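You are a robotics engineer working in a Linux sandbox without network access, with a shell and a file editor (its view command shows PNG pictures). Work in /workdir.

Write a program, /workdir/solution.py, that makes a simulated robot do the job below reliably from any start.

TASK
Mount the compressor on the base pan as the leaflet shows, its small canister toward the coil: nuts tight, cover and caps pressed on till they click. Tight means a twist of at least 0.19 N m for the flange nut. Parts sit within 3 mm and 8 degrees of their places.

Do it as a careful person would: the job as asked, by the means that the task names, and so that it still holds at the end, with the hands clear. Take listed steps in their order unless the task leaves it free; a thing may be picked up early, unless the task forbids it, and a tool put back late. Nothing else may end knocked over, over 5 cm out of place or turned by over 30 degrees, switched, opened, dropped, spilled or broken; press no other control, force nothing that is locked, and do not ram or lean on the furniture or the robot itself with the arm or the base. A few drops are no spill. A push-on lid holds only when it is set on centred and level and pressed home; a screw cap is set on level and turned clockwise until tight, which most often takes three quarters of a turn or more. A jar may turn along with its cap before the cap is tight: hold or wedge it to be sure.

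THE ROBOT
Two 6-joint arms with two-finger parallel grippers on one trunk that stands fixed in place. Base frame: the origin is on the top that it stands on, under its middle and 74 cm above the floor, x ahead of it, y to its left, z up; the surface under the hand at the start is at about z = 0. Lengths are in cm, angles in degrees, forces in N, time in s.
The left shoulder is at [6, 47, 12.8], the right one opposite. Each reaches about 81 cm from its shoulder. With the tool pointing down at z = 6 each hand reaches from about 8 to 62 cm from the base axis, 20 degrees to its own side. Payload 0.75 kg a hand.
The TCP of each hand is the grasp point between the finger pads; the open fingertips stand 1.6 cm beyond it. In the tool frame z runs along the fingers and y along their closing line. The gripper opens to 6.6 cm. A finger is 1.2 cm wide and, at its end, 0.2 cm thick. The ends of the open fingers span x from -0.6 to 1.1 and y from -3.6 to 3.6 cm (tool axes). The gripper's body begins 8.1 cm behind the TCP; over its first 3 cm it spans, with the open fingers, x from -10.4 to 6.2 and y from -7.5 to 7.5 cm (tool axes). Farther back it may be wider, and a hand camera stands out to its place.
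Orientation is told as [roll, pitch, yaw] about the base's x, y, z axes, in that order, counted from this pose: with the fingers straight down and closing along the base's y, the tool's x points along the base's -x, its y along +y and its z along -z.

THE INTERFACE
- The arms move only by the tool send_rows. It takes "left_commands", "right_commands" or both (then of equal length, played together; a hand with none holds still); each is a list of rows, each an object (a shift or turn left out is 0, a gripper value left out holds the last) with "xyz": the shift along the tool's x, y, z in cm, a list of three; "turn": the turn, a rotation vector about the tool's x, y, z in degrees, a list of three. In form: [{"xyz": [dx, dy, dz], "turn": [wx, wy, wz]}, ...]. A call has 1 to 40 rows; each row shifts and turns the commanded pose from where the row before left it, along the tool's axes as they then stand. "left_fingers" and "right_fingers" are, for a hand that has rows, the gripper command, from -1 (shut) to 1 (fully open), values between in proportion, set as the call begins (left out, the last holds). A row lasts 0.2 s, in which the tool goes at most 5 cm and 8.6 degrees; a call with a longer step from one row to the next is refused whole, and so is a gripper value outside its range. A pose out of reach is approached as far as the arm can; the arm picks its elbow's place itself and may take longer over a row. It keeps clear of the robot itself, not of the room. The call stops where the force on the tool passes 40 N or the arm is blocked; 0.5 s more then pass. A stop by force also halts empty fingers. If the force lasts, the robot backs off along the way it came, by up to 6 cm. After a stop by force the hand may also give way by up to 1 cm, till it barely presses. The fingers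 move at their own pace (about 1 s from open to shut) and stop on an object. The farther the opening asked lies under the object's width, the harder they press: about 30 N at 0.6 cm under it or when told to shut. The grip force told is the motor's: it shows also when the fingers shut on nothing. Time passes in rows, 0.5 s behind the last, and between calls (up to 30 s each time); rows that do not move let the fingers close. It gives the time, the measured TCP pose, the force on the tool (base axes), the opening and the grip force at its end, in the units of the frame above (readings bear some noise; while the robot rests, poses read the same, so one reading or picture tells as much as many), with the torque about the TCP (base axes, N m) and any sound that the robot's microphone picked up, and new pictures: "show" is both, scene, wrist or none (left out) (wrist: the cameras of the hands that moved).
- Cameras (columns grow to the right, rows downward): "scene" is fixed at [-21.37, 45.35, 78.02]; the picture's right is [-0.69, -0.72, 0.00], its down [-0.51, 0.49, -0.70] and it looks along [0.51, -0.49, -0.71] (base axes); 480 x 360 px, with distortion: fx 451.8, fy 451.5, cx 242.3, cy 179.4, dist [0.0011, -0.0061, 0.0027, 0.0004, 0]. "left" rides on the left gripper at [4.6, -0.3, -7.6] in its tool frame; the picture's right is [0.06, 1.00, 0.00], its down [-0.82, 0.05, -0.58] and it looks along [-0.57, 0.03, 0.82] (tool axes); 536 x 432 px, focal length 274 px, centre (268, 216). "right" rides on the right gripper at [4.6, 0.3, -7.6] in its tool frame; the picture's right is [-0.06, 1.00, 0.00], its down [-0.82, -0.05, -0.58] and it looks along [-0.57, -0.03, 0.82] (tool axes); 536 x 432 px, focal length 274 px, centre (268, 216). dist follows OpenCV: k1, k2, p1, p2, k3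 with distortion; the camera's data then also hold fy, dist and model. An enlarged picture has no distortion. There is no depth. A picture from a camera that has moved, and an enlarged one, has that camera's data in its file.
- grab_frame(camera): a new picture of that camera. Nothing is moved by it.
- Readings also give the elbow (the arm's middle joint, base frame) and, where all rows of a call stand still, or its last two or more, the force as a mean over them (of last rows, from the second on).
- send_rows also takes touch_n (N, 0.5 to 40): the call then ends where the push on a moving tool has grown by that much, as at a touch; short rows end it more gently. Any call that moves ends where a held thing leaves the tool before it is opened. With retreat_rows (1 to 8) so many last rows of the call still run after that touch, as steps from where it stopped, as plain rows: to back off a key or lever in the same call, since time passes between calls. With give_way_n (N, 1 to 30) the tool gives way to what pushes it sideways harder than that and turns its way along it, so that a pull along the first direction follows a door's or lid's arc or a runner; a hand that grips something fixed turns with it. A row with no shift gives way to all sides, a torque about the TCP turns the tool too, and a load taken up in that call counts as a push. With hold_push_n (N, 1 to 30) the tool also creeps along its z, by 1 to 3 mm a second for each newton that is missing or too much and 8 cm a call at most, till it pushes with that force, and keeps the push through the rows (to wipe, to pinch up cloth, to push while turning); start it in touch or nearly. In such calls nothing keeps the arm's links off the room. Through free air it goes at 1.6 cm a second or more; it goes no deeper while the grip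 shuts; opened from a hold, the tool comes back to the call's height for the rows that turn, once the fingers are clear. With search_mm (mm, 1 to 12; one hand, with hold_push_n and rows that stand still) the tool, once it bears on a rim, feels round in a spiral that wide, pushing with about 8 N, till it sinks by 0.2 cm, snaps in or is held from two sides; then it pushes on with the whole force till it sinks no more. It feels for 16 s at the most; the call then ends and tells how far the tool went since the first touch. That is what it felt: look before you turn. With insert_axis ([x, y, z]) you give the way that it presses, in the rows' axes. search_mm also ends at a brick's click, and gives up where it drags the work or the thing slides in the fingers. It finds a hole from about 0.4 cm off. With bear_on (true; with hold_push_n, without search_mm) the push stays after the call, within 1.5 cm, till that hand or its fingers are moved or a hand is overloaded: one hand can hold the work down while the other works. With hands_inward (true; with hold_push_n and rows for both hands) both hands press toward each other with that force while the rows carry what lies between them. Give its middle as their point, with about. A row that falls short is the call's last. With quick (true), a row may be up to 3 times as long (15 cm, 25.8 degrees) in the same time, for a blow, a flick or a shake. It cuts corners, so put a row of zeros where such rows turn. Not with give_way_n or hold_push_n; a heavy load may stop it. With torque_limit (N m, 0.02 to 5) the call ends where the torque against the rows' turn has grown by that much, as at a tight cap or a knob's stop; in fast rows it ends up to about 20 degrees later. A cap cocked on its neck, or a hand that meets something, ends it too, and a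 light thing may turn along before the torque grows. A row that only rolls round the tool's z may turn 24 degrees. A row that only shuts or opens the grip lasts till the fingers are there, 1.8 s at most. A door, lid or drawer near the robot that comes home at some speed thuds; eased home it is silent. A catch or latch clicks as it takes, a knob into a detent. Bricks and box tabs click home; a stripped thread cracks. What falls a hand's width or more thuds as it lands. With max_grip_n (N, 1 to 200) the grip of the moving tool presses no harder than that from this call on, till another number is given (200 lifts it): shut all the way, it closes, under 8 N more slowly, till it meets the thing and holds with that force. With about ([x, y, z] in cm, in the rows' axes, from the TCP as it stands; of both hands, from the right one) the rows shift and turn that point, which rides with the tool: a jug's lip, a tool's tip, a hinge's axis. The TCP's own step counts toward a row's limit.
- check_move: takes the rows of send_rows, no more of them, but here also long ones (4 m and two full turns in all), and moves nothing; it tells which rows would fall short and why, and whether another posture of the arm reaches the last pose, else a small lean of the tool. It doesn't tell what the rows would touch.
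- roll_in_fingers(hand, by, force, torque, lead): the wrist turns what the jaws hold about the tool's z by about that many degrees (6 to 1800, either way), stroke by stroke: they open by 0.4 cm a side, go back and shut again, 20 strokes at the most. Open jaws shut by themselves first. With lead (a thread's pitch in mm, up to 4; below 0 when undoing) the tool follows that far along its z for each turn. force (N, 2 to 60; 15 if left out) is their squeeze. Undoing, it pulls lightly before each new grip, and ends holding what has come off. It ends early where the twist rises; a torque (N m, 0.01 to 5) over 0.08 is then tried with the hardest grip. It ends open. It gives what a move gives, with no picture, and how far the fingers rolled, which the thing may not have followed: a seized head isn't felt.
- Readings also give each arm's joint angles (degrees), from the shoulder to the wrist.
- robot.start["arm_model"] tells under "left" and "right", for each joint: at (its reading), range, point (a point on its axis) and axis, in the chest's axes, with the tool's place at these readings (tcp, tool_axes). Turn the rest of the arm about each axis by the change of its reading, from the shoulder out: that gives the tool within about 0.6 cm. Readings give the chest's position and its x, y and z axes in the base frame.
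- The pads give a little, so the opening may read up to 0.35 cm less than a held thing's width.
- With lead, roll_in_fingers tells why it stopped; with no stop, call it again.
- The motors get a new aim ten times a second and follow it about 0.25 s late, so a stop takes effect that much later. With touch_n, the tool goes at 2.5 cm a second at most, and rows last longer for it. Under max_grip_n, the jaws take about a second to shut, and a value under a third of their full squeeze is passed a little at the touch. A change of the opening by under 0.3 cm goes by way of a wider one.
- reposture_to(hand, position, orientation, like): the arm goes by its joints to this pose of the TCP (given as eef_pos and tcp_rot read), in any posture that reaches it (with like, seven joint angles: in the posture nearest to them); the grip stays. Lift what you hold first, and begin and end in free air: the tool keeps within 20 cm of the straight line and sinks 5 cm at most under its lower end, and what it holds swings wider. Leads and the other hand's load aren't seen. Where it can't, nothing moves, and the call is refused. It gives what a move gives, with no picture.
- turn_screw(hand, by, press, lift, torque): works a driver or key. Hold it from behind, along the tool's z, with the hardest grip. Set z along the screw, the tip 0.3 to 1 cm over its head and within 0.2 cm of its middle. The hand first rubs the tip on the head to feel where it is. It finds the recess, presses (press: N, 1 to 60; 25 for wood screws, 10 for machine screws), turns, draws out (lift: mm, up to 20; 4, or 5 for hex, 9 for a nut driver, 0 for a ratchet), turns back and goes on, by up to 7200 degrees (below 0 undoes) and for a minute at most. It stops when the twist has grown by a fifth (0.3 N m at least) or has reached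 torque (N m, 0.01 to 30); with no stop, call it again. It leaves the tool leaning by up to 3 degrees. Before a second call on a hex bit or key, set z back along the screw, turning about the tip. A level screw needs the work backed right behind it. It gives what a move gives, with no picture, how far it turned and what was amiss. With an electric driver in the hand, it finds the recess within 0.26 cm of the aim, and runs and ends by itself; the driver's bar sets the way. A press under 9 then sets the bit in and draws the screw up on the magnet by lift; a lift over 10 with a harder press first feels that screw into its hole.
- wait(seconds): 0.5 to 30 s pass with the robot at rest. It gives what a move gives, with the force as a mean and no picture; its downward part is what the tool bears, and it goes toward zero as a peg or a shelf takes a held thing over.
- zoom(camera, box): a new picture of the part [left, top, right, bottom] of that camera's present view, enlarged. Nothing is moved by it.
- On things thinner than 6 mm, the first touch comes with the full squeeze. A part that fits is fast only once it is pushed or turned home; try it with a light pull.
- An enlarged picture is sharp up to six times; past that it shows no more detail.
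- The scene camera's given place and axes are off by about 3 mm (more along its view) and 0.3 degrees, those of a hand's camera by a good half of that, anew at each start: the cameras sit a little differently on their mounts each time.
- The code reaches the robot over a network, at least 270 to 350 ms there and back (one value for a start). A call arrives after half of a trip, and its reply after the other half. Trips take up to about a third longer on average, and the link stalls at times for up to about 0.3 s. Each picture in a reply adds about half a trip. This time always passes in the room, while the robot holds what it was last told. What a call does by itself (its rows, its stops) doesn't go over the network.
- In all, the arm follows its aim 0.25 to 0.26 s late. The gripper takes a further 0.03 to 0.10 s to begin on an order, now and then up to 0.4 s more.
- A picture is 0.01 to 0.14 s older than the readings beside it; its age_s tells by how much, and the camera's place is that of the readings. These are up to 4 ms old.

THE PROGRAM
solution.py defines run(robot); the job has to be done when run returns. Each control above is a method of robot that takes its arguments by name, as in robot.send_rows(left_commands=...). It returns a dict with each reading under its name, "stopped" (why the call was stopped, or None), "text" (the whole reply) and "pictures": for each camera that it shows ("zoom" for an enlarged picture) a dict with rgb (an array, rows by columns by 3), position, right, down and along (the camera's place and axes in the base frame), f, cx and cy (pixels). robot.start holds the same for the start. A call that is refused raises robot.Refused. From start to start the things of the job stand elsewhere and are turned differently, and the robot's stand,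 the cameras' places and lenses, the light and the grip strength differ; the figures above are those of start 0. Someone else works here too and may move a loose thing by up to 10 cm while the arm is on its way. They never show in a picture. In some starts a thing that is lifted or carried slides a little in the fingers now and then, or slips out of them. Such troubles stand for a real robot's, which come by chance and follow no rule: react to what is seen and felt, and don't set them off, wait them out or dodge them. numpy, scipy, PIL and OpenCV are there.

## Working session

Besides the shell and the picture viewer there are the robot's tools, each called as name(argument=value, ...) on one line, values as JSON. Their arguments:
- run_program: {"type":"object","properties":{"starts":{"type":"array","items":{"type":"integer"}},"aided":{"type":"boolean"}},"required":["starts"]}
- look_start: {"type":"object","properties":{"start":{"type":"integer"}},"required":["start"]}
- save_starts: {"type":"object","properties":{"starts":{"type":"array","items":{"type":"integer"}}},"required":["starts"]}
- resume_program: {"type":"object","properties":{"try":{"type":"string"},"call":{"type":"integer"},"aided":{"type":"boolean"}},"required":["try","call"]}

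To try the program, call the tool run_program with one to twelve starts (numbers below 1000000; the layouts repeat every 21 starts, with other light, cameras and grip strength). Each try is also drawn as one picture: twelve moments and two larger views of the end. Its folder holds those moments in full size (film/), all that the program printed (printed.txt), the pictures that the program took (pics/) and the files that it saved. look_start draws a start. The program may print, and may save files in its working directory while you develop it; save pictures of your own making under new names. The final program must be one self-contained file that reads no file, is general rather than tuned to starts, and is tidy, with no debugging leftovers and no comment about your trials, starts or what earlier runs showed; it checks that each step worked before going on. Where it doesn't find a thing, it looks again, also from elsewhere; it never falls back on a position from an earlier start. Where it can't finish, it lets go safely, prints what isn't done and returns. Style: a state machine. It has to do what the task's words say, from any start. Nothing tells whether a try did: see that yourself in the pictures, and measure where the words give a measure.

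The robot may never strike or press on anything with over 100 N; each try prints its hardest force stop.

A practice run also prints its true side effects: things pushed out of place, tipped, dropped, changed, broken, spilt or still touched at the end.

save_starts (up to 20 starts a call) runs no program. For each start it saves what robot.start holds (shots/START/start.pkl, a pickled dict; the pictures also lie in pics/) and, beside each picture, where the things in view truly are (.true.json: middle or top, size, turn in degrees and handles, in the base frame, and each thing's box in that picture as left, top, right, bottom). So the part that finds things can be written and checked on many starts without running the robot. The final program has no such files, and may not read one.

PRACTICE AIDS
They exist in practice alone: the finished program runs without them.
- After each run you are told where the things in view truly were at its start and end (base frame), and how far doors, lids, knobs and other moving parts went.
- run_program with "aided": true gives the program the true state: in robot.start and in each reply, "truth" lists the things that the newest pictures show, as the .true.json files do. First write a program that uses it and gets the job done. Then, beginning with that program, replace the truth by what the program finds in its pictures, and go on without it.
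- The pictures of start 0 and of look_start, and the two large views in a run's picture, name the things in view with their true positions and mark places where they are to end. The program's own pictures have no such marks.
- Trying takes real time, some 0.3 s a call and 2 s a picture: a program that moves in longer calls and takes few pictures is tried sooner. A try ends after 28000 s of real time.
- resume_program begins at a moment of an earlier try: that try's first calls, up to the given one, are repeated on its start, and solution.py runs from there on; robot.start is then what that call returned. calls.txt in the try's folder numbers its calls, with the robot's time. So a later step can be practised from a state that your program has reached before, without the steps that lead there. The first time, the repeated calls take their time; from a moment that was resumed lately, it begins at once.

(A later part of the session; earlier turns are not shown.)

```bash
cd /workdir && cat tools/z_dev.py tools/build.py tools/lg exp/tip1.py exp/max12.py exp/drop.py tools/fits.py tools/ck.py
```

```text
# ================================================================ development wrapper
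import pickle, os, time as _time, base64, zlib, builtins, traceback, io
np.set_printoptions(suppress=True, precision=2, linewidth=200)
class DevRobot:
    def __init__(s, robot):
        s.r, s.start, s.Refused, s.n, s.t, s.truth = robot, robot.start, robot.Refused, 0, 0, []
    def __getattr__(s, name):
        def call(**k):
            s.n += 1
            r = getattr(s.r, name)(**k)
            s.t = r.get("time_s", s.t)
            if r.get("truth") and r.get("pictures"): s.truth = r["truth"]
            if name == "send_rows":
                h = "left" if "left_commands" in k else "right"
                extra = [l for l in r["text"].split("\n") if not l.startswith(("left", "right", "time_s", "chest"))]
                CALLS.write(f"{s.n} t{s.t} {h[0]} rows{len(k[h+'_commands'])} {np.sum([c['xyz']+c['turn'] for c in k[h+'_commands']],0)} { {a:b for a,b in k.items() if 'commands' not in a} } pos{r[h+'_eef_pos']} F{r[h+'_force']} T{r[h+'_torque']} w{r[h+'_gripper_width']} g{r[h+'_grip_force']} {r['stopped']} {extra}\n"); CALLS.flush()
                if r["stopped"] or any(w in r["text"].lower() for w in ("sound", "short", "reach", "heard", "click", "thud")): log("   !!", extra)
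            return r
        return call
def log(*a):
    LOG.write(f"[{DEV.n} {DEV.t:.0f}s] " + " ".join(str(x) for x in a) + "\n"); LOG.flush()
def print(*a):
    log("PRINT", *a)
    if a[0] != "off": builtins.print(DEV.n, *a)
_fit = View.fit
def _dev_fit(self, shape, guesses, covariance, keep=4):
    fit = _fit(self, shape, guesses, covariance, keep)
    world = self.camera @ fit.pose
    kind = next((k for k in _named().values() if isinstance(k, Kind) and k.shape is shape), None)
    name = (kind.name + (f" T{tilt_of(shape.pose):.0f}" if kind.righting else "")) if kind else "landmark"
    extra = ""
    if kind and DEV.truth:
        mid = apply(world, (0, 0, kind.height / 2)); c = [t for t in DEV.truth if kind.name.split()[-1] in t["name"]]
        if c:
            t = min(c, key=lambda t: apart(t["centre"], mid)); extra = f"truth{t['centre']} yaw{t['yaw']} tilt{t['tilt']} err{mid - t['centre']}"
    log(f"   fit {name} q{fit.quality:.2f} shown{fit.shown:.2f} at{world[:3,3]} yaw{yaw_of(world):.1f} tilt{tilt_of(world):.1f} moved{twice(self.camera) @ gap(fit.guess, fit.pose)}", extra)
    im = np.ascontiguousarray(self.rgb.clip(0, 255).astype(np.uint8)); im[self.clear == 0] = im[self.clear == 0] // 2 + np.array([0, 0, 60], np.uint8)
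    for u in self.trace(shape, fit.pose)[1]:
        x, y = np.floor(u).astype(int)
        if 0 <= x < im.shape[1] and 0 <= y < im.shape[0]: im[y:y+2, x:x+2] = (255, 0, 255)
    cv2.putText(im, f"{DEV.n} {name} q{fit.quality:.2f} s{fit.shown:.2f}", (3, 18), 0, .6, (255, 255, 0), 1, cv2.LINE_AA)
    cv2.imwrite(f"fit_{DEV.n:04d}.jpg", im[..., ::-1], [cv2.IMWRITE_JPEG_QUALITY, 88])
    return fit
View.fit = _dev_fit
_lower = Arm.lower
def _dev_lower(self, point, place, *a, **k):
    n = DEV.n; r = _lower(self, point, place, *a, **k); log("   lower", DEV.n - n, "miss", place - apply(self.tool, point), "lead", self.lead); return r
Arm.lower = _dev_lower
_glide = Arm.glide
def _dev_glide(self, *a, **k):
    before = self.tool; r = _glide(self, *a, **k); CALLS.write(f"      glide {a[-1]} went {gap(before, self.tool)} lead {self.lead}\n"); return r
Arm.glide = _dev_glide
def _named():
    d = {n: v for n, v in globals().items() if isinstance(v, (Kind, type)) and (not isinstance(v, type) or v.__module__ == Job.__module__)}
    d.update({f"seat{i}": s for i, s in enumerate(SEATS)}); d["robot"] = DEV
    d.update({f"{k.name}{i}": f for k, fs in FALLEN.items() for i, f in enumerate(fs)}); return d
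def tilt_of(pose): return np.degrees(np.arccos(np.clip(pose[2, 2], -1, 1)))
class _P(pickle.Pickler):
    def persistent_id(s, o): return s.names.get(id(o))
class _U(pickle.Unpickler):
    def persistent_load(s, n): return _named()[n]
_step = Job.step
def _dev_step(self, state):
    name = state.__name__; kind = self.goal.kind.name if self.goal else ""
    plan = self.plan
    log("STATE", name, kind, self.arm.hand, f"w{self.arm.width}", f"cost{plan.cost:.1f} stroke{plan.stroke} lean{np.degrees(np.arcsin(plan.grip[0,2])):.0f} to {'seat%d' % SEATS.index(plan.seat) if plan.seat.host else plan.seat.pose[:3,3]}" if name in ("approach", "grasp", "run_down", "tighten") and plan.part else "", f"cpu{_time.process_time() - T0:.0f}")
    with open(f"ck_{DEV.n:04d}_{name}.pkl", "wb") as f:
        p = _P(f); p.names = {id(v): n for n, v in _named().items()}; p.dump((self, name, DEV.n))
    if STOP(self, name) or name == "recover" and sum(map(len, self.failures.values())) > MAXSET: return None
    return _step(self, state)
Job.step = _dev_step
def STOP(job, name): return False
RESUME, MAXSET = None, 4
_swing = Job.swing
def _dev_swing(self, end, *a, **k):
    arm = self.arm; r = _swing(self, end, *a, **k)
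    CALLS.write(f"      swing {end} at {yaw_of(inverse(self.target) @ arm.tool @ self.plan.grip):.1f} e {apply(arm.tool,self.plan.grip[:3,3])-self.part.pose[:3,3]}\n"); return r
Job.swing = _dev_swing
_push = Arm.push
def _dev_push(self, point, force):
    r = _push(self, point, force); log("   push", force, "at", apply(self.tool, point), "F", self.reply[self.hand + "_force"], "lead", self.lead); return r
Arm.push = _dev_push
_spin = Arm.spin
def _dev_spin(self, *a, **k):
    import sys; fr = sys._getframe(1).f_locals; w = self.width; r = _spin(self, *a, **k); job = fr["self"]
    log(f"   TWIST {self.twist - fr['friction']:.2f} friction{fr['friction']:.2f} fired{self.resisted} flat{fr['flat']:.0f} w{w}>{self.width} g{self.reply[self.hand + '_grip_force']} e{apply(self.tool, job.plan.grip[:3, 3]) - job.hub} trim{job.trim:.2f}"); return r
Arm.spin = _dev_spin
def run(robot):
    global DEV, LOG, CALLS, T0
    DEV, LOG, CALLS, T0 = DevRobot(robot), open("log.txt", "w"), open("moves.txt", "w"), _time.process_time()
    try:
        if RESUME:
            job, name, DEV.n = _U(io.BytesIO(zlib.decompress(base64.b64decode(RESUME)))).load()
            keep, Arm.read_mount = Arm.read_mount, lambda s: None
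            fresh = Job(DEV); Arm.read_mount = keep
            for old, new in [(job, fresh), (job.scene, fresh.scene), *zip(job.arms, fresh.arms)]:
                for k, v in vars(new).items(): vars(old).setdefault(k, v)
            state = getattr(job, name)
            while state: state = job.step(state)
        else:
            Job(DEV).run()
    except Exception:
        log(traceback.format_exc()); raise
"""build.py [final] [checkpoint.pkl] [extra.py ...]"""
import sys,glob,base64,zlib
src=''.join(open(f).read().rstrip()+'\n\n\n' for f in sorted(glob.glob('/workdir/src/[a-y]_*.py'))).rstrip()+'\n'
if 'final' not in sys.argv:
    src+=open('/workdir/tools/z_dev.py').read()
    for a in sys.argv[1:]:
        src+=f"\nRESUME = {base64.b64encode(zlib.compress(open(a,'rb').read()))!r}\n" if a.endswith('.pkl') else '\n'+open(a).read()
compile(src,'solution.py','exec'); open('/workdir/solution.py','w').write(src); print(len(src),'chars',src.count('\n'),'lines')
#!/bin/bash
# lg run [from [to]]
awk -v a=${2:-0} -v b=${3:-99999} '{n=substr($1,2)+0; if($1!~/^\[/ || (n>=a&&n<=b))print}' /workdir/runs/$1/log.txt | sed -E 's/ +/ /g; s/\[ /[/g; s/ shown/ s/; s/ cpu[0-9]+//; s/ moved\[[^]]*\]//; s/ [0-9]+s\]/]/' | cut -c1-${W:-170}
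# resume at the end of a drop run: right the given kinds, stop when each stands
MAXSET = 12
_choose = Job.choose
def open_seats(self): return TODO[:]
Scene.open_seats = open_seats
FRESH = set()
def choose(self):
    if not TODO: return None
    kind = TODO[0].kind
    if kind not in FRESH:
        FRESH.add(kind); self.scene.dropped.add(kind.name)
        for p in self.scene.loose(kind):
            p.real = False
            if WHERE.get(kind.name) and apart(p.middle, WHERE[kind.name]) > 3: p.seat = "x"
    elif any(p.real and p.kind is kind for p in self.scene.loose(kind)):
        log("STANDS", kind.name); TODO.pop(0); return self.choose
    return _choose(self)
Job.choose = choose
WHERE = {}
MAXSET = 12
MAXSET = 12
_rng = np.random.default_rng(5)
ORDER = [SEATS[i] for i in (4, 5, 6, 0, 1, 7, 8, 9, 10)]
DONE = []
def choose(self):
    if not ORDER: return None
    self.goal = ORDER.pop(0)
    parts = [p for p in self.scene.loose(self.goal.kind) if p not in DONE]
    if not parts: return self.choose
    DONE.append(parts[0]); pl = self.planner(parts[0])
    self.adopt(pl.direct(parts[0].pose, Seat(parts[0].kind, None, parts[0].pose)))
    return self.approach
Job.choose = choose
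Planner.plan = lambda s, seat: s.direct(s.part.pose, Seat(s.kind, None, s.part.pose))
def carry(self):
    arm, part = self.arm, self.part
    rng = np.random.default_rng(int(arm.joints[0] * 1000) % 100000)
    rest = self.planner().rests([arm])[0].pose[:3, 3]
    h = rng.choice([7, 10, 18]); a = rng.uniform(0, 360); way = apply(turn(z=a), (6, 0, 0))
    base = upright(rest + h * UP, bearing(rest - arm.shoulder)) @ frame(axes=turn(z=-yaw_of(arm.tool @ turn(z=90)) - 90 + 180) @ arm.tool)
    self.travel_to(frame(-way) @ base)
    path = arm.line(arm.tool, nudge(base, np.r_[way, 0, 0, 25]))[1::2]
    arm.follow(path, width=arm.width + 1)
    arm.let_go(6.6)
    self.travel_to(upright(rest + 16 * UP, bearing(rest - arm.shoulder)) @ shift(2) @ turn(y=180))
    self.scene.view(arm)
    c = [t for t in DEV.truth if part.kind.name.split()[-1] in t["name"] and part.kind.name.split()[0] in t["name"]]
    if c:
        t = min(c, key=lambda t: apart(t["centre"], rest))
        log("DROP", part.kind.name, h, t["centre"], "tilt", t["tilt"], "off", round(apart(t["centre"], rest), 1))
        part.mark = self.scene.standing(part.kind, frame(t["centre"]))
        self.scene.view(arm, apply(inverse(arm.tool @ arm.mount), [t["centre"]]), 3)
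    else: log("DROP", part.kind.name, h, "unseen")
    return self.choose
Job.carry = carry
"""fits.py rundir [from [to]] | n n n : montage"""
import sys,glob,cv2,numpy as np
d=f'/workdir/runs/{sys.argv[1]}'; fs=sorted(glob.glob(d+'/fit_*.jpg')); num=lambda f:int(f[-8:-4])
sel=[]
for a in sys.argv[2:]:
    lo,hi=(a.split('-')+[a])[:2]; sel+=[f for f in fs if int(lo)<=num(f)<=int(hi)]
cols=4 if len(sel)>6 else 3; k=1400/cols/536 if len(sel)>2 else 1
ims=[cv2.resize(cv2.imread(f),(int(536*k),int(432*k)),interpolation=cv2.INTER_AREA) for f in sel[:20]]; cols=min(cols,len(ims))
while len(ims)%cols: ims.append(ims[0]*0)
cv2.imwrite('/workdir/tmp/m.png',np.vstack([np.hstack(ims[i:i+cols]) for i in range(0,len(ims),cols)]))
exec(open('/workdir/tools/dev.py').read())
import json
def load_ck(path,robot=None):
    names={n:v for n,v in globals().items() if isinstance(v,(Kind,type))}; names.update({f"seat{i}":s for i,s in enumerate(SEATS)}); names['robot']=robot; names.update({f'{k.name}{i}': f for k, fs in FALLEN.items() for i, f in enumerate(fs)})
    class U(pickle.Unpickler):
        def persistent_load(s,n): return names[n]
    return U(open(glob.glob(path)[0],'rb')).load()[0]
def load_pic(path):
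    path=glob.glob(path)[0]; d=json.load(open(path[:-4]+'.json')); d['rgb']=np.array(Image.open(path).convert('RGB')); return d
def view_of(path,arm,width=None):
    p=load_pic(path); arm.joints=joints_at(frame(-arm.shoulder)@camera_of(p)@inverse(arm.told_mount)); v=View(p,arm)
    for c in finger_corners(width or arm.width): v.hide(apply(inverse(arm.mount),swollen(c,.05)))
    return v
def pic_map(run):
    """call number -> picture path (grab_frame / zoom calls)"""
    calls=[int(l.split()[0]) for l in open(f'/workdir/runs/{run}/calls.txt') if l.split()[-1] in ('grab_frame','zoom')]
    pics=sorted(glob.glob(f'/workdir/runs/{run}/pics/*.png'),key=lambda p:int(p.split('/')[-1].split('_')[0]))
    return dict(zip(calls[::-1],pics[::-1]))

def tilt_of(pose): return np.degrees(np.arccos(np.clip(pose[2, 2], -1, 1)))
```

```bash
cd /workdir && ls runs/051_start1 | head -30; wc -l runs/051_start1/log.txt; W=200 tools/lg 051_start1 | head -120
```

```text
calls.txt
ck_0298_approach.pkl
ck_0298_choose.pkl
ck_0301_inspect.pkl
ck_0316_choose.pkl
ck_0316_recover.pkl
ck_0319_choose.pkl
ck_0319_search.pkl
ck_0337_approach.pkl
ck_0337_choose.pkl
ck_0341_inspect.pkl
ck_0356_approach.pkl
ck_0356_choose.pkl
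ck_0361_grasp.pkl
ck_0375_carry.pkl
ck_0379_align.pkl
ck_0381_park.pkl
ck_0390_approach.pkl
ck_0390_choose.pkl
ck_0392_inspect.pkl
ck_0407_approach.pkl
ck_0407_choose.pkl
ck_0412_grasp.pkl
ck_0425_carry.pkl
ck_0430_align.pkl
ck_0432_park.pkl
ck_0442_approach.pkl
ck_0442_choose.pkl
ck_0444_inspect.pkl
ck_0459_approach.pkl
1650 runs/051_start1/log.txt
[298] STATE choose red cap left w6.6
[298] STATE approach red cap left w6.6 cost0.6 stroke0.0 lean10 to seat10
[301] STATE inspect red cap left w6.6
[316] fit red cap q0.32 s1.00 at[40.13 31.25 0.01] yaw0.0 tilt0.0 truth[40.5, 30.7, 0.7] yaw-95.0 tilt90 err[-0.37 0.55 0.06]
[316] fit red cap q0.41 s1.00 at[40.3 31.23 0.32] yaw0.0 tilt1.7 truth[40.5, 30.7, 0.7] yaw-95.0 tilt90 err[-0.21 0.52 0.37]
[316] fit red cap q0.28 s1.00 at[40.23 31.37 0.01] yaw0.0 tilt0.1 truth[40.5, 30.7, 0.7] yaw-95.0 tilt90 err[-0.27 0.67 0.06]
[316] fit red cap q0.29 s1.00 at[40.23 31.36 -0.05] yaw0.0 tilt0.6 truth[40.5, 30.7, 0.7] yaw-95.0 tilt90 err[-0.27 0.66 0. ]
[316] fit red cap q0.22 s1.00 at[40.38 31.33 -0.02] yaw0.0 tilt0.0 truth[40.5, 30.7, 0.7] yaw-95.0 tilt90 err[-0.12 0.63 0.03]
[316] fit red cap q0.26 s1.00 at[40.16 31.4 0.26] yaw0.0 tilt1.4 truth[40.5, 30.7, 0.7] yaw-95.0 tilt90 err[-0.32 0.71 0.31]
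[316] fit red cap q0.22 s1.00 at[40.19 30.99 -0.01] yaw0.0 tilt0.0 truth[40.5, 30.7, 0.7] yaw-95.0 tilt90 err[-0.31 0.29 0.04]
[316] fit red cap q0.24 s1.00 at[40.25 31.05 -0.18] yaw0.0 tilt0.6 truth[40.5, 30.7, 0.7] yaw-95.0 tilt90 err[-0.25 0.35 -0.13]
[316] fit red cap q0.28 s1.00 at[40.17 30.93 -0.01] yaw0.0 tilt0.0 truth[40.5, 30.7, 0.7] yaw-95.0 tilt90 err[-0.33 0.23 0.04]
[316] fit red cap q0.28 s1.00 at[40.14 30.94 0.32] yaw0.0 tilt1.8 truth[40.5, 30.7, 0.7] yaw-95.0 tilt90 err[-0.37 0.22 0.37]
[316] fit red cap T90 q0.85 s1.00 at[40.12 31.13 -0.03] yaw-5.5 tilt0.1 truth[40.5, 30.7, 0.7] yaw-95.0 tilt90 err[-0.38 0.43 -0.02]
[316] fit red cap T90 q0.78 s1.00 at[40.17 31.16 0.02] yaw175.1 tilt0.2 truth[40.5, 30.7, 0.7] yaw-95.0 tilt90 err[-0.33 0.46 0.03]
[316] fit red cap T90 q0.63 s1.00 at[40.25 31.25 0.02] yaw174.8 tilt0.1 truth[40.5, 30.7, 0.7] yaw-95.0 tilt90 err[-0.25 0.55 0.03]
[316] fit red cap T90 q0.53 s1.00 at[40.13 31.21 0.02] yaw174.7 tilt0.1 truth[40.5, 30.7, 0.7] yaw-95.0 tilt90 err[-0.37 0.51 0.03]
[316] fit red cap T90 q0.74 s1.00 at[40.13 31.26 -0.08] yaw176.0 tilt2.9 truth[40.5, 30.7, 0.7] yaw-95.0 tilt90 err[-0.34 0.55 -0.07]
[316] fit red cap T90 q0.84 s1.00 at[40.07 31.18 0.01] yaw-5.2 tilt0.1 truth[40.5, 30.7, 0.7] yaw-95.0 tilt90 err[-0.42 0.48 0.02]
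[316] fit red cap T180 q0.32 s1.00 at[40.1 31.22 -0. ] yaw0.0 tilt0.0 truth[40.5, 30.7, 0.7] yaw-95.0 tilt90 err[-0.4 0.52 -0.01]
[316] fit red cap T180 q0.37 s1.00 at[40.1 31.09 0.03] yaw0.0 tilt4.7 truth[40.5, 30.7, 0.7] yaw-95.0 tilt90 err[-0.4 0.45 0.03]
[316] fit red cap T180 q0.29 s1.00 at[40.23 31.37 0. ] yaw0.0 tilt0.1 truth[40.5, 30.7, 0.7] yaw-95.0 tilt90 err[-0.27 0.67 -0. ]
[316] fit red cap T180 q0.28 s1.00 at[40.23 31.33 -0.02] yaw0.0 tilt0.8 truth[40.5, 30.7, 0.7] yaw-95.0 tilt90 err[-0.28 0.64 -0.03]
[316] fit red cap T180 q0.22 s1.00 at[40.32 31.18 -0. ] yaw0.0 tilt0.0 truth[40.5, 30.7, 0.7] yaw-95.0 tilt90 err[-0.18 0.48 -0.01]
[316] fit red cap T180 q0.22 s1.00 at[40.19 31.34 0.21] yaw0.0 tilt1.4 truth[40.5, 30.7, 0.7] yaw-95.0 tilt90 err[-0.29 0.64 0.21]
[316] fit red cap T180 q0.17 s1.00 at[40.13 31.22 0. ] yaw0.0 tilt0.0 truth[40.5, 30.7, 0.7] yaw-95.0 tilt90 err[-0.37 0.52 -0. ]
[316] fit red cap T180 q0.22 s1.00 at[40.05 31.11 0.28] yaw0.0 tilt2.4 truth[40.5, 30.7, 0.7] yaw-95.0 tilt90 err[-0.42 0.4 0.27]
[316] fit red cap T180 q0.24 s1.00 at[40. 30.98 0. ] yaw0.0 tilt0.0 truth[40.5, 30.7, 0.7] yaw-95.0 tilt90 err[-0.5 0.28 -0. ]
[316] fit red cap T180 q0.25 s1.00 at[40.03 30.96 0.05] yaw0.0 tilt1.1 truth[40.5, 30.7, 0.7] yaw-95.0 tilt90 err[-0.48 0.25 0.05]
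[316] fit red cap T90 q0.84 s1.00 at[40.11 31.12 -0.05] yaw-5.5 tilt0.1 truth[40.5, 30.7, 0.7] yaw-95.0 tilt90 err[-0.39 0.42 -0.04]
[316] fit red cap T90 q0.72 s1.00 at[40.22 31.19 0.09] yaw-5.2 tilt0.3 truth[40.5, 30.7, 0.7] yaw-95.0 tilt90 err[-0.29 0.49 0.1 ]
[316] fit red cap T90 q0.50 s1.00 at[40.29 31.25 0.03] yaw-5.1 tilt0.2 truth[40.5, 30.7, 0.7] yaw-95.0 tilt90 err[-0.21 0.55 0.04]
[316] fit red cap T90 q0.64 s1.00 at[40.29 31.24 -0.02] yaw-5.5 tilt2.4 truth[40.5, 30.7, 0.7] yaw-95.0 tilt90 err[-0.18 0.54 -0.01]
[316] fit red cap T90 q0.49 s1.00 at[40.18 31.2 0.03] yaw-5.4 tilt0.2 truth[40.5, 30.7, 0.7] yaw-95.0 tilt90 err[-0.32 0.5 0.04]
[316] fit red cap T90 q0.38 s1.00 at[40.09 31.04 0.14] yaw-6.3 tilt1.3 truth[40.5, 30.7, 0.7] yaw-95.0 tilt90 err[-0.43 0.34 0.15]
[316] fit red cap T90 q0.83 s1.00 at[40.08 31.17 0.03] yaw-5.2 tilt0.2 truth[40.5, 30.7, 0.7] yaw-95.0 tilt90 err[-0.42 0.47 0.04]
[316] fit red cap T90 q0.67 s1.00 at[40.06 31.13 -0.05] yaw174.5 tilt0.1 truth[40.5, 30.7, 0.7] yaw-95.0 tilt90 err[-0.44 0.43 -0.04]
[316] fit red cap T90 q0.79 s1.00 at[40.17 31.19 0.07] yaw175.0 tilt0.4 truth[40.5, 30.7, 0.7] yaw-95.0 tilt90 err[-0.33 0.49 0.08]
[316] fit red cap T90 q0.64 s1.00 at[40.24 31.26 0.04] yaw174.9 tilt0.2 truth[40.5, 30.7, 0.7] yaw-95.0 tilt90 err[-0.26 0.56 0.05]
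[316] fit red cap T90 q0.63 s1.00 at[40.08 31.16 0.14] yaw174.9 tilt0.5 truth[40.5, 30.7, 0.7] yaw-95.0 tilt90 err[-0.42 0.46 0.15]
[316] fit red cap T90 q0.65 s1.00 at[40.03 31.18 0.03] yaw174.8 tilt0.2 truth[40.5, 30.7, 0.7] yaw-95.0 tilt90 err[-0.47 0.48 0.04]
[316] fit red cap T90 q0.68 s1.00 at[40.06 31.13 -0.05] yaw174.5 tilt0.1 truth[40.5, 30.7, 0.7] yaw-95.0 tilt90 err[-0.44 0.43 -0.04]
[316] fit red cap T90 q0.79 s1.00 at[40.17 31.18 0.06] yaw174.8 tilt0.4 truth[40.5, 30.7, 0.7] yaw-95.0 tilt90 err[-0.33 0.48 0.07]
[316] fit red cap T90 q0.64 s1.00 at[40.24 31.26 0.04] yaw174.9 tilt0.2 truth[40.5, 30.7, 0.7] yaw-95.0 tilt90 err[-0.26 0.56 0.05]
[316] fit red cap T90 q0.63 s1.00 at[40.07 31.16 0.13] yaw174.8 tilt0.4 truth[40.5, 30.7, 0.7] yaw-95.0 tilt90 err[-0.42 0.46 0.14]
[316] fit red cap T90 q0.64 s1.00 at[40.03 31.18 0.02] yaw174.8 tilt0.2 truth[40.5, 30.7, 0.7] yaw-95.0 tilt90 err[-0.47 0.48 0.03]
[316] fit red cap T90 q0.67 s1.00 at[40.06 31.13 -0.05] yaw174.5 tilt0.1 truth[40.5, 30.7, 0.7] yaw-95.0 tilt90 err[-0.44 0.43 -0.04]
[316] fit red cap T90 q0.79 s1.00 at[40.17 31.18 0.05] yaw174.9 tilt0.4 truth[40.5, 30.7, 0.7] yaw-95.0 tilt90 err[-0.33 0.48 0.06]
[316] fit red cap T90 q0.64 s1.00 at[40.22 31.26 0.06] yaw174.7 tilt0.2 truth[40.5, 30.7, 0.7] yaw-95.0 tilt90 err[-0.27 0.56 0.07]
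[316] fit red cap T90 q0.63 s1.00 at[40.08 31.17 0.13] yaw174.9 tilt0.5 truth[40.5, 30.7, 0.7] yaw-95.0 tilt90 err[-0.41 0.46 0.14]
[316] fit red cap T90 q0.65 s1.00 at[40.03 31.18 0.02] yaw174.8 tilt0.2 truth[40.5, 30.7, 0.7] yaw-95.0 tilt90 err[-0.47 0.48 0.03]
[316] fit red cap T90 q0.84 s1.00 at[40.11 31.12 -0.05] yaw-5.5 tilt0.1 truth[40.5, 30.7, 0.7] yaw-95.0 tilt90 err[-0.39 0.42 -0.04]
[316] fit red cap T90 q0.72 s1.00 at[40.22 31.19 0.09] yaw-5.2 tilt0.3 truth[40.5, 30.7, 0.7] yaw-95.0 tilt90 err[-0.29 0.49 0.1 ]
[316] fit red cap T90 q0.50 s1.00 at[40.29 31.25 0.03] yaw-5.1 tilt0.2 truth[40.5, 30.7, 0.7] yaw-95.0 tilt90 err[-0.21 0.55 0.04]
[316] fit red cap T90 q0.64 s1.00 at[40.29 31.24 -0.02] yaw-5.5 tilt2.4 truth[40.5, 30.7, 0.7] yaw-95.0 tilt90 err[-0.18 0.54 -0.01]
[316] fit red cap T90 q0.49 s1.00 at[40.18 31.2 0.03] yaw-5.4 tilt0.2 truth[40.5, 30.7, 0.7] yaw-95.0 tilt90 err[-0.32 0.5 0.04]
[316] fit red cap T90 q0.57 s1.00 at[40.12 31.17 0.12] yaw-4.9 tilt1.6 truth[40.5, 30.7, 0.7] yaw-95.0 tilt90 err[-0.36 0.46 0.13]
[316] fit red cap T90 q0.83 s1.00 at[40.08 31.17 0.03] yaw-5.2 tilt0.2 truth[40.5, 30.7, 0.7] yaw-95.0 tilt90 err[-0.42 0.47 0.04]
[316] fit red cap T90 q0.67 s1.00 at[40.06 31.13 -0.05] yaw174.5 tilt0.1 truth[40.5, 30.7, 0.7] yaw-95.0 tilt90 err[-0.44 0.43 -0.04]
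[316] fit red cap T90 q0.74 s1.00 at[40.18 31.15 -0.03] yaw174.6 tilt0.3 truth[40.5, 30.7, 0.7] yaw-95.0 tilt90 err[-0.33 0.45 -0.02]
[316] fit red cap T90 q0.62 s1.00 at[40.22 31.28 0.03] yaw174.7 tilt0.2 truth[40.5, 30.7, 0.7] yaw-95.0 tilt90 err[-0.28 0.58 0.04]
[316] fit red cap T90 q0.52 s1.00 at[40.14 31.2 -0. ] yaw174.7 tilt0.1 truth[40.5, 30.7, 0.7] yaw-95.0 tilt90 err[-0.36 0.5 0.01]
[316] fit red cap T90 q0.75 s1.00 at[40.12 31.24 -0.09] yaw175.6 tilt3.0 truth[40.5, 30.7, 0.7] yaw-95.0 tilt90 err[-0.34 0.54 -0.08]
[316] fit red cap T90 q0.64 s1.00 at[40.07 31.19 0.01] yaw174.8 tilt0.1 truth[40.5, 30.7, 0.7] yaw-95.0 tilt90 err[-0.42 0.49 0.02]
[316] STATE choose red cap left w6.6
[316] PRINT red cap, choose: no hand has the reach and the room for it
[316] STATE recover red cap left w6.6
[319] STATE choose red cap left w6.6
[319] STATE search red cap left w6.6
[337] STATE choose red cap left w6.6
[337] STATE approach red cap left w6.6 cost0.7 stroke0.0 lean10 to seat10
[341] STATE inspect red cap left w6.59
[356] fit red cap q0.34 s1.00 at[40.19 31.35 0.01] yaw-0.0 tilt0.0 truth[40.5, 30.7, 0.7] yaw-95.0 tilt90 err[-0.31 0.65 0.06]
[356] fit red cap q0.36 s1.00 at[40.18 31.34 -0.04] yaw-0.0 tilt0.9 truth[40.5, 30.7, 0.7] yaw-95.0 tilt90 err[-0.33 0.64 0.01]
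[356] fit red cap q0.23 s1.00 at[40.07 31.36 -0. ] yaw0.0 tilt0.1 truth[40.5, 30.7, 0.7] yaw-95.0 tilt90 err[-0.43 0.66 0.05]
[356] fit red cap q0.31 s1.00 at[40.04 31.24 -0.13] yaw0.0 tilt1.6 truth[40.5, 30.7, 0.7] yaw-95.0 tilt90 err[-0.45 0.53 -0.09]
[356] fit red cap q0.23 s1.00 at[40.28 31.32 0. ] yaw-0.0 tilt0.0 truth[40.5, 30.7, 0.7] yaw-95.0 tilt90 err[-0.22 0.62 0.05]
[356] fit red cap q0.27 s1.00 at[40.15 31.34 0.19] yaw-0.0 tilt1.8 truth[40.5, 30.7, 0.7] yaw-95.0 tilt90 err[-0.32 0.65 0.24]
[356] fit red cap q0.20 s1.00 at[39.94 31.09 -0.01] yaw0.0 tilt0.0 truth[40.5, 30.7, 0.7] yaw-95.0 tilt90 err[-0.56 0.39 0.04]
[356] fit red cap q0.19 s1.00 at[39.95 31.11 -0.03] yaw0.0 tilt0.5 truth[40.5, 30.7, 0.7] yaw-95.0 tilt90 err[-0.56 0.4 0.02]
[356] fit red cap q0.21 s1.00 at[39.95 31.06 -0. ] yaw0.0 tilt0.0 truth[40.5, 30.7, 0.7] yaw-95.0 tilt90 err[-0.55 0.36 0.05]
[356] fit red cap q0.27 s0.99 at[39.86 31.18 -0.32] yaw0.0 tilt1.0 truth[40.5, 30.7, 0.7] yaw-95.0 tilt90 err[-0.66 0.48 -0.27]
[356] fit red cap T90 q0.85 s1.00 at[40.18 31.21 -0.04] yaw-5.4 tilt0.0 truth[40.5, 30.7, 0.7] yaw-95.0 tilt90 err[-0.32 0.51 -0.03]
[356] fit red cap T90 q0.59 s1.00 at[40.11 31.22 0.01] yaw-6.0 tilt0.1 truth[40.5, 30.7, 0.7] yaw-95.0 tilt90 err[-0.39 0.52 0.02]
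[356] fit red cap T90 q0.75 s1.00 at[40.13 31.52 0.48] yaw-6.0 tilt1.7 truth[40.5, 30.7, 0.7] yaw-95.0 tilt90 err[-0.35 0.82 0.49]
[356] fit red cap T90 q0.66 s1.00 at[40.21 31.21 0.02] yaw175.0 tilt0.1 truth[40.5, 30.7, 0.7] yaw-95.0 tilt90 err[-0.29 0.51 0.03]
[356] fit red cap T90 q0.53 s1.00 at[40.16 31.18 0.02] yaw174.9 tilt0.1 truth[40.5, 30.7, 0.7] yaw-95.0 tilt90 err[-0.34 0.48 0.03]
[356] fit red cap T90 q0.74 s1.00 at[40.16 31.22 -0.08] yaw175.8 tilt2.9 truth[40.5, 30.7, 0.7] yaw-95.0 tilt90 err[-0.31 0.52 -0.07]
[356] fit red cap T90 q0.78 s1.00 at[40.2 31.19 0.01] yaw-5.1 tilt0.1 truth[40.5, 30.7, 0.7] yaw-95.0 tilt90 err[-0.3 0.49 0.02]
[356] fit red cap T180 q0.29 s1.00 at[40.17 31.32 -0.01] yaw-0.0 tilt0.0 truth[40.5, 30.7, 0.7] yaw-95.0 tilt90 err[-0.33 0.62 -0.01]
[356] fit red cap T180 q0.32 s1.00 at[40.12 31.32 -0.11] yaw-0.0 tilt1.0 truth[40.5, 30.7, 0.7] yaw-95.0 tilt90 err[-0.39 0.61 -0.11]
[356] fit red cap T180 q0.25 s1.00 at[40.08 31.46 -0. ] yaw0.0 tilt0.0 truth[40.5, 30.7, 0.7] yaw-95.0 tilt90 err[-0.42 0.76 -0.01]
[356] fit red cap T180 q0.29 s1.00 at[40.08 31.52 0.51] yaw-0.0 tilt1.7 truth[40.5, 30.7, 0.7] yaw-95.0 tilt90 err[-0.4 0.82 0.51]
[356] fit red cap T180 q0.17 s1.00 at[40.23 31.15 0. ] yaw-0.0 tilt0.0 truth[40.5, 30.7, 0.7] yaw-95.0 tilt90 err[-0.27 0.45 -0. ]
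[356] fit red cap T180 q0.24 s1.00 at[40.1 31.22 0.3 ] yaw0.0 tilt1.0 truth[40.5, 30.7, 0.7] yaw-95.0 tilt90 err[-0.39 0.52 0.29]
[356] fit red cap T180 q0.17 s1.00 at[40.16 31.17 -0. ] yaw-0.0 tilt0.0 truth[40.5, 30.7, 0.7] yaw-95.0 tilt90 err[-0.34 0.47 -0.01]
[356] fit red cap T180 q0.20 s1.00 at[40.2 31.21 -0.1 ] yaw-0.0 tilt2.4 truth[40.5, 30.7, 0.7] yaw-95.0 tilt90 err[-0.33 0.51 -0.11]
[356] fit red cap T180 q0.23 s1.00 at[40.49 31.04 -0. ] yaw-0.0 tilt0.0 truth[40.5, 30.7, 0.7] yaw-95.0 tilt90 err[-0.01 0.34 -0.01]
[356] fit red cap T180 q0.27 s1.00 at[40.42 31.05 -0.23] yaw-0.0 tilt1.6 truth[40.5, 30.7, 0.7] yaw-95.0 tilt90 err[-0.07 0.36 -0.24]
[356] fit red cap T90 q0.85 s1.00 at[40.18 31.2 -0.06] yaw-5.4 tilt0.0 truth[40.5, 30.7, 0.7] yaw-95.0 tilt90 err[-0.32 0.5 -0.05]
[356] fit red cap T90 q0.68 s1.00 at[40.09 31.23 0.02] yaw-6.1 tilt0.7 truth[40.5, 30.7, 0.7] yaw-95.0 tilt90 err[-0.4 0.53 0.03]
[356] fit red cap T90 q0.51 s1.00 at[40.24 31.21 0.05] yaw-5.3 tilt0.2 truth[40.5, 30.7, 0.7] yaw-95.0 tilt90 err[-0.25 0.51 0.06]
[356] fit red cap T90 q0.63 s1.00 at[40.26 31.19 -0.05] yaw-5.5 tilt2.4 truth[40.5, 30.7, 0.7] yaw-95.0 tilt90 err[-0.21 0.49 -0.04]
[356] fit red cap T90 q0.48 s1.00 at[40.22 31.18 0. ] yaw-5.2 tilt0.2 truth[40.5, 30.7, 0.7] yaw-95.0 tilt90 err[-0.28 0.48 0.01]
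[356] fit red cap T90 q0.62 s1.00 at[40.2 31.21 -0.06] yaw-4.5 tilt2.7 truth[40.5, 30.7, 0.7] yaw-95.0 tilt90 err[-0.27 0.51 -0.05]
[356] fit red cap T90 q0.83 s1.00 at[40.22 31.15 0.09] yaw-5.1 tilt0.3 truth[40.5, 30.7, 0.7] yaw-95.0 tilt90 err[-0.28 0.45 0.1 ]
[356] fit red cap T90 q0.86 s1.00 at[40.17 31.2 -0.06] yaw-5.5 tilt0.0 truth[40.5, 30.7, 0.7] yaw-95.0 tilt90 err[-0.33 0.5 -0.05]
[356] fit red cap T90 q0.68 s1.00 at[40.09 31.23 0.03] yaw-6.1 tilt0.7 truth[40.5, 30.7, 0.7] yaw-95.0 tilt90 err[-0.4 0.53 0.04]
[356] fit red cap T90 q0.51 s1.00 at[40.24 31.21 0.05] yaw-5.3 tilt0.2 truth[40.5, 30.7, 0.7] yaw-95.0 tilt90 err[-0.26 0.51 0.06]
[356] fit red cap T90 q0.63 s1.00 at[40.26 31.19 -0.04] yaw-5.5 tilt2.4 truth[40.5, 30.7, 0.7] yaw-95.0 tilt90 err[-0.21 0.49 -0.03]
[356] fit red cap T90 q0.47 s1.00 at[40.22 31.18 0. ] yaw-5.3 tilt0.2 truth[40.5, 30.7, 0.7] yaw-95.0 tilt90 err[-0.28 0.48 0.01]
[356] fit red cap T90 q0.62 s1.00 at[40.2 31.21 -0.06] yaw-4.5 tilt2.8 truth[40.5, 30.7, 0.7] yaw-95.0 tilt90 err[-0.27 0.51 -0.05]
[356] fit red cap T90 q0.79 s1.00 at[40.21 31.18 0.04] yaw-5.0 tilt0.3 truth[40.5, 30.7, 0.7] yaw-95.0 tilt90 err[-0.29 0.48 0.05]
[356] fit red cap T90 q0.70 s1.00 at[40.13 31.21 -0.05] yaw174.6 tilt0.0 truth[40.5, 30.7, 0.7] yaw-95.0 tilt90 err[-0.37 0.51 -0.04]
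[356] fit red cap T90 q0.59 s0.99 at[40.16 31.43 -0.09] yaw176.7 tilt0.3 truth[40.5, 30.7, 0.7] yaw-95.0 tilt90 err[-0.34 0.73 -0.08]
[356] fit red cap T90 q0.74 s1.00 at[40.09 31.74 0.41] yaw174.3 tilt1.7 truth[40.5, 30.7, 0.7] yaw-95.0 tilt90 err[-0.38 1.04 0.42]
[356] fit red cap T90 q0.65 s1.00 at[40.19 31.22 0.05] yaw174.8 tilt0.2 truth[40.5, 30.7, 0.7] yaw-95.0 tilt90 err[-0.31 0.52 0.06]
[356] fit red cap T90 q0.61 s1.00 at[40.13 31.15 0.09] yaw174.8 tilt0.4 truth[40.5, 30.7, 0.7] yaw-95.0 tilt90 err[-0.37 0.45 0.1 ]
[356] fit red cap T90 q0.61 s1.00 at[40.16 31.19 0.03] yaw175.0 tilt0.2 truth[40.5, 30.7, 0.7] yaw-95.0 tilt90 err[-0.34 0.49 0.04]
[356] fit red cap T90 q0.70 s1.00 at[40.13 31.21 -0.05] yaw174.6 tilt0.0 truth[40.5, 30.7, 0.7] yaw-95.0 tilt90 err[-0.37 0.51 -0.05]
```

```bash
cd /workdir && W=150 tools/lg 051_start1 357 445 | grep -v '^\[407\] fit' | head -50; W=150 tools/lg 051_start1 407 407 | tail -8; ls runs/051_start1/pics | head -60 | tr '\n' ' '; python3 tools/fits.py 051_start1 316-445
```

```text
[361] fit red cap T90 q0.74 s1.00 at[40.07 31.19 0.08] yaw-5.2 tilt0.4 truth[40.5, 30.7, 0.7] yaw-95.0 tilt90 err[-0.42 0.49 0.09]
[361] STATE grasp red cap left w6.62 cost1.4 stroke0.0 lean20 to [46.33 34.42 0.7 ]
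[365] fit red cap T90 q0.73 s1.00 at[40.14 31.19 0.16] yaw-5.2 tilt0.6 truth[40.5, 30.7, 0.7] yaw-95.0 tilt90 err[-0.35 0.49 0.17]
[372] lower 6 miss [0.02 -0.01 0.04] lead [-0.27 0.85 0.28 0.02 -0.05 0.12]
[375] fit red cap T90 q0.82 s1.00 at[40.15 31.2 0.23] yaw-5.7 tilt1.4 truth[40.5, 30.8, 0.7] yaw-96.0 tilt90 err[-0.37 0.41 0.24]
[375] STATE carry red cap left w1.36
[378] fit red cap T90 q0.81 s1.00 at[40.29 31.07 2.83] yaw-6.1 tilt1.6 truth[40.7, 30.7, 3.2] yaw-96.0 tilt90 err[-0.43 0.37 0.34]
[379] STATE align red cap left w1.36
[381] fit red cap T90 q0.78 s1.00 at[46.07 34.5 1.94] yaw-58.6 tilt69.5 truth[46.2, 34.4, 2.0] yaw176.0 tilt158 err[-0.46 0.67 0.19]
[381] STATE park red cap left w1.36
[387] lower 6 miss [-0.15 -0.12 -0.81] lead [-0.02 1.11 0.85 0.28 -0.91 -0.09]
[390] STATE choose red cap left w2.87
[390] STATE approach red cap left w2.87 cost0.7 stroke0.0 lean-0 to seat10
[392] STATE inspect red cap left w6.63
[407] STATE choose red cap left w6.63
[407] STATE approach red cap left w6.63 cost1.3 stroke0.0 lean20 to [46.33 34.43 0.69]
[412] fit red cap T180 q0.94 s1.00 at[46.13 35.21 0.19] yaw-60.7 tilt0.2 truth[46.5, 34.7, 0.8] yaw173.0 tilt180 err[-0.36 0.51 0.09]
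[412] STATE grasp red cap left w6.6 cost1.2 stroke0.0 lean20 to [46.33 34.43 0.69]
[416] fit red cap T180 q0.91 s0.99 at[46.12 35.19 0.18] yaw-60.7 tilt0.2 truth[46.5, 34.7, 0.8] yaw173.0 tilt180 err[-0.38 0.49 0.07]
[422] lower 5 miss [0.04 -0.09 0.01] lead [-0.39 0.56 0.42 0.14 -0.31 -0.55]
[425] fit red cap T180 q0.90 s1.00 at[46.11 35.17 0.16] yaw-60.7 tilt0.5 truth[46.5, 34.7, 0.7] yaw173.0 tilt180 err[-0.38 0.47 0.16]
[425] STATE carry red cap left w1.3
[428] fit red cap T180 q0.88 s1.00 at[46.28 35.03 2.72] yaw-61.0 tilt0.2 truth[46.7, 34.5, 3.3] yaw173.0 tilt180 err[-0.41 0.53 0.11]
[430] STATE align red cap left w1.3
[432] fit red cap T180 q0.90 s1.00 at[46.19 34.43 2.02] yaw82.7 tilt69.5 truth[46.3, 34.5, 2.2] yaw7.0 tilt110 err[-0.44 0.49 0.06]
[432] STATE park red cap left w1.3
[439] lower 7 miss [-0.21 -0. -0.72] lead [0.1 1.44 0.67 0.19 -0.85 0.39]
[442] STATE choose red cap left w2.79
[442] STATE approach red cap left w2.79 cost0.7 stroke0.0 lean-0 to seat10
[444] STATE inspect red cap left w6.58
[407] fit red cap T180 q0.78 s1.00 at[46.09 35.23 0.11] yaw-60.9 tilt0.6 truth[46.5, 34.7, 0.8] yaw173.0 tilt180 err[-0.4 0.52 0.01]
[407] fit red cap T180 q0.77 s1.00 at[46.08 35.23 0.1 ] yaw-60.9 tilt0.4 truth[46.5, 34.7, 0.8] yaw173.0 tilt180 err[-0.41 0.53 -0.01]
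[407] fit red cap T180 q0.77 s1.00 at[46.15 35.22 0.13] yaw-60.8 tilt0.3 truth[46.5, 34.7, 0.8] yaw173.0 tilt180 err[-0.35 0.52 0.02]
[407] fit red cap T180 q0.75 s1.00 at[46.16 35.18 0.15] yaw-60.7 tilt0.1 truth[46.5, 34.7, 0.8] yaw173.0 tilt180 err[-0.34 0.48 0.05]
[407] fit red cap T180 q0.68 s1.00 at[46.11 35.19 0.16] yaw-60.7 tilt0.1 truth[46.5, 34.7, 0.8] yaw173.0 tilt180 err[-0.39 0.49 0.06]
[407] fit red cap T180 q0.75 s1.00 at[46.11 35.19 0.14] yaw-60.6 tilt0.2 truth[46.5, 34.7, 0.8] yaw173.0 tilt180 err[-0.39 0.49 0.04]
[407] STATE choose red cap left w6.63
[407] STATE approach red cap left w6.63 cost1.3 stroke0.0 lean20 to [46.33 34.43 0.69]
1013_zoom.json 1013_zoom.png 1016_zoom.json 1016_zoom.png 1019_zoom.json 1019_zoom.png 1022_zoom.json 1022_zoom.png 1025_zoom.json 1025_zoom.png 1031_zoom.json 1031_zoom.png 1035_zoom.json 1035_zoom.png 1044_zoom.json 1044_zoom.png 1047_zoom.json 1047_zoom.png 1050_zoom.json 1050_zoom.png 1071_zoom.json 1071_zoom.png 1074_zoom.json 1074_zoom.png 1077_zoom.json 1077_zoom.png 1080_zoom.json 1080_zoom.png 1083_zoom.json 1083_zoom.png 1089_zoom.json 1089_zoom.png 1093_zoom.json 1093_zoom.png 1103_zoom.json 1103_zoom.png 1106_zoom.json 1106_zoom.png 1109_zoom.json 1109_zoom.png 1129_zoom.json 1129_zoom.png 1132_zoom.json 1132_zoom.png 1135_zoom.json 1135_zoom.png 1138_zoom.json 1138_zoom.png 1141_zoom.json 1141_zoom.png 1147_zoom.json 1147_zoom.png 1151_zoom.json 1151_zoom.png 1161_zoom.json 1161_zoom.png 1164_zoom.json 1164_zoom.png 1168_zoom.json 1168_zoom.png 
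```

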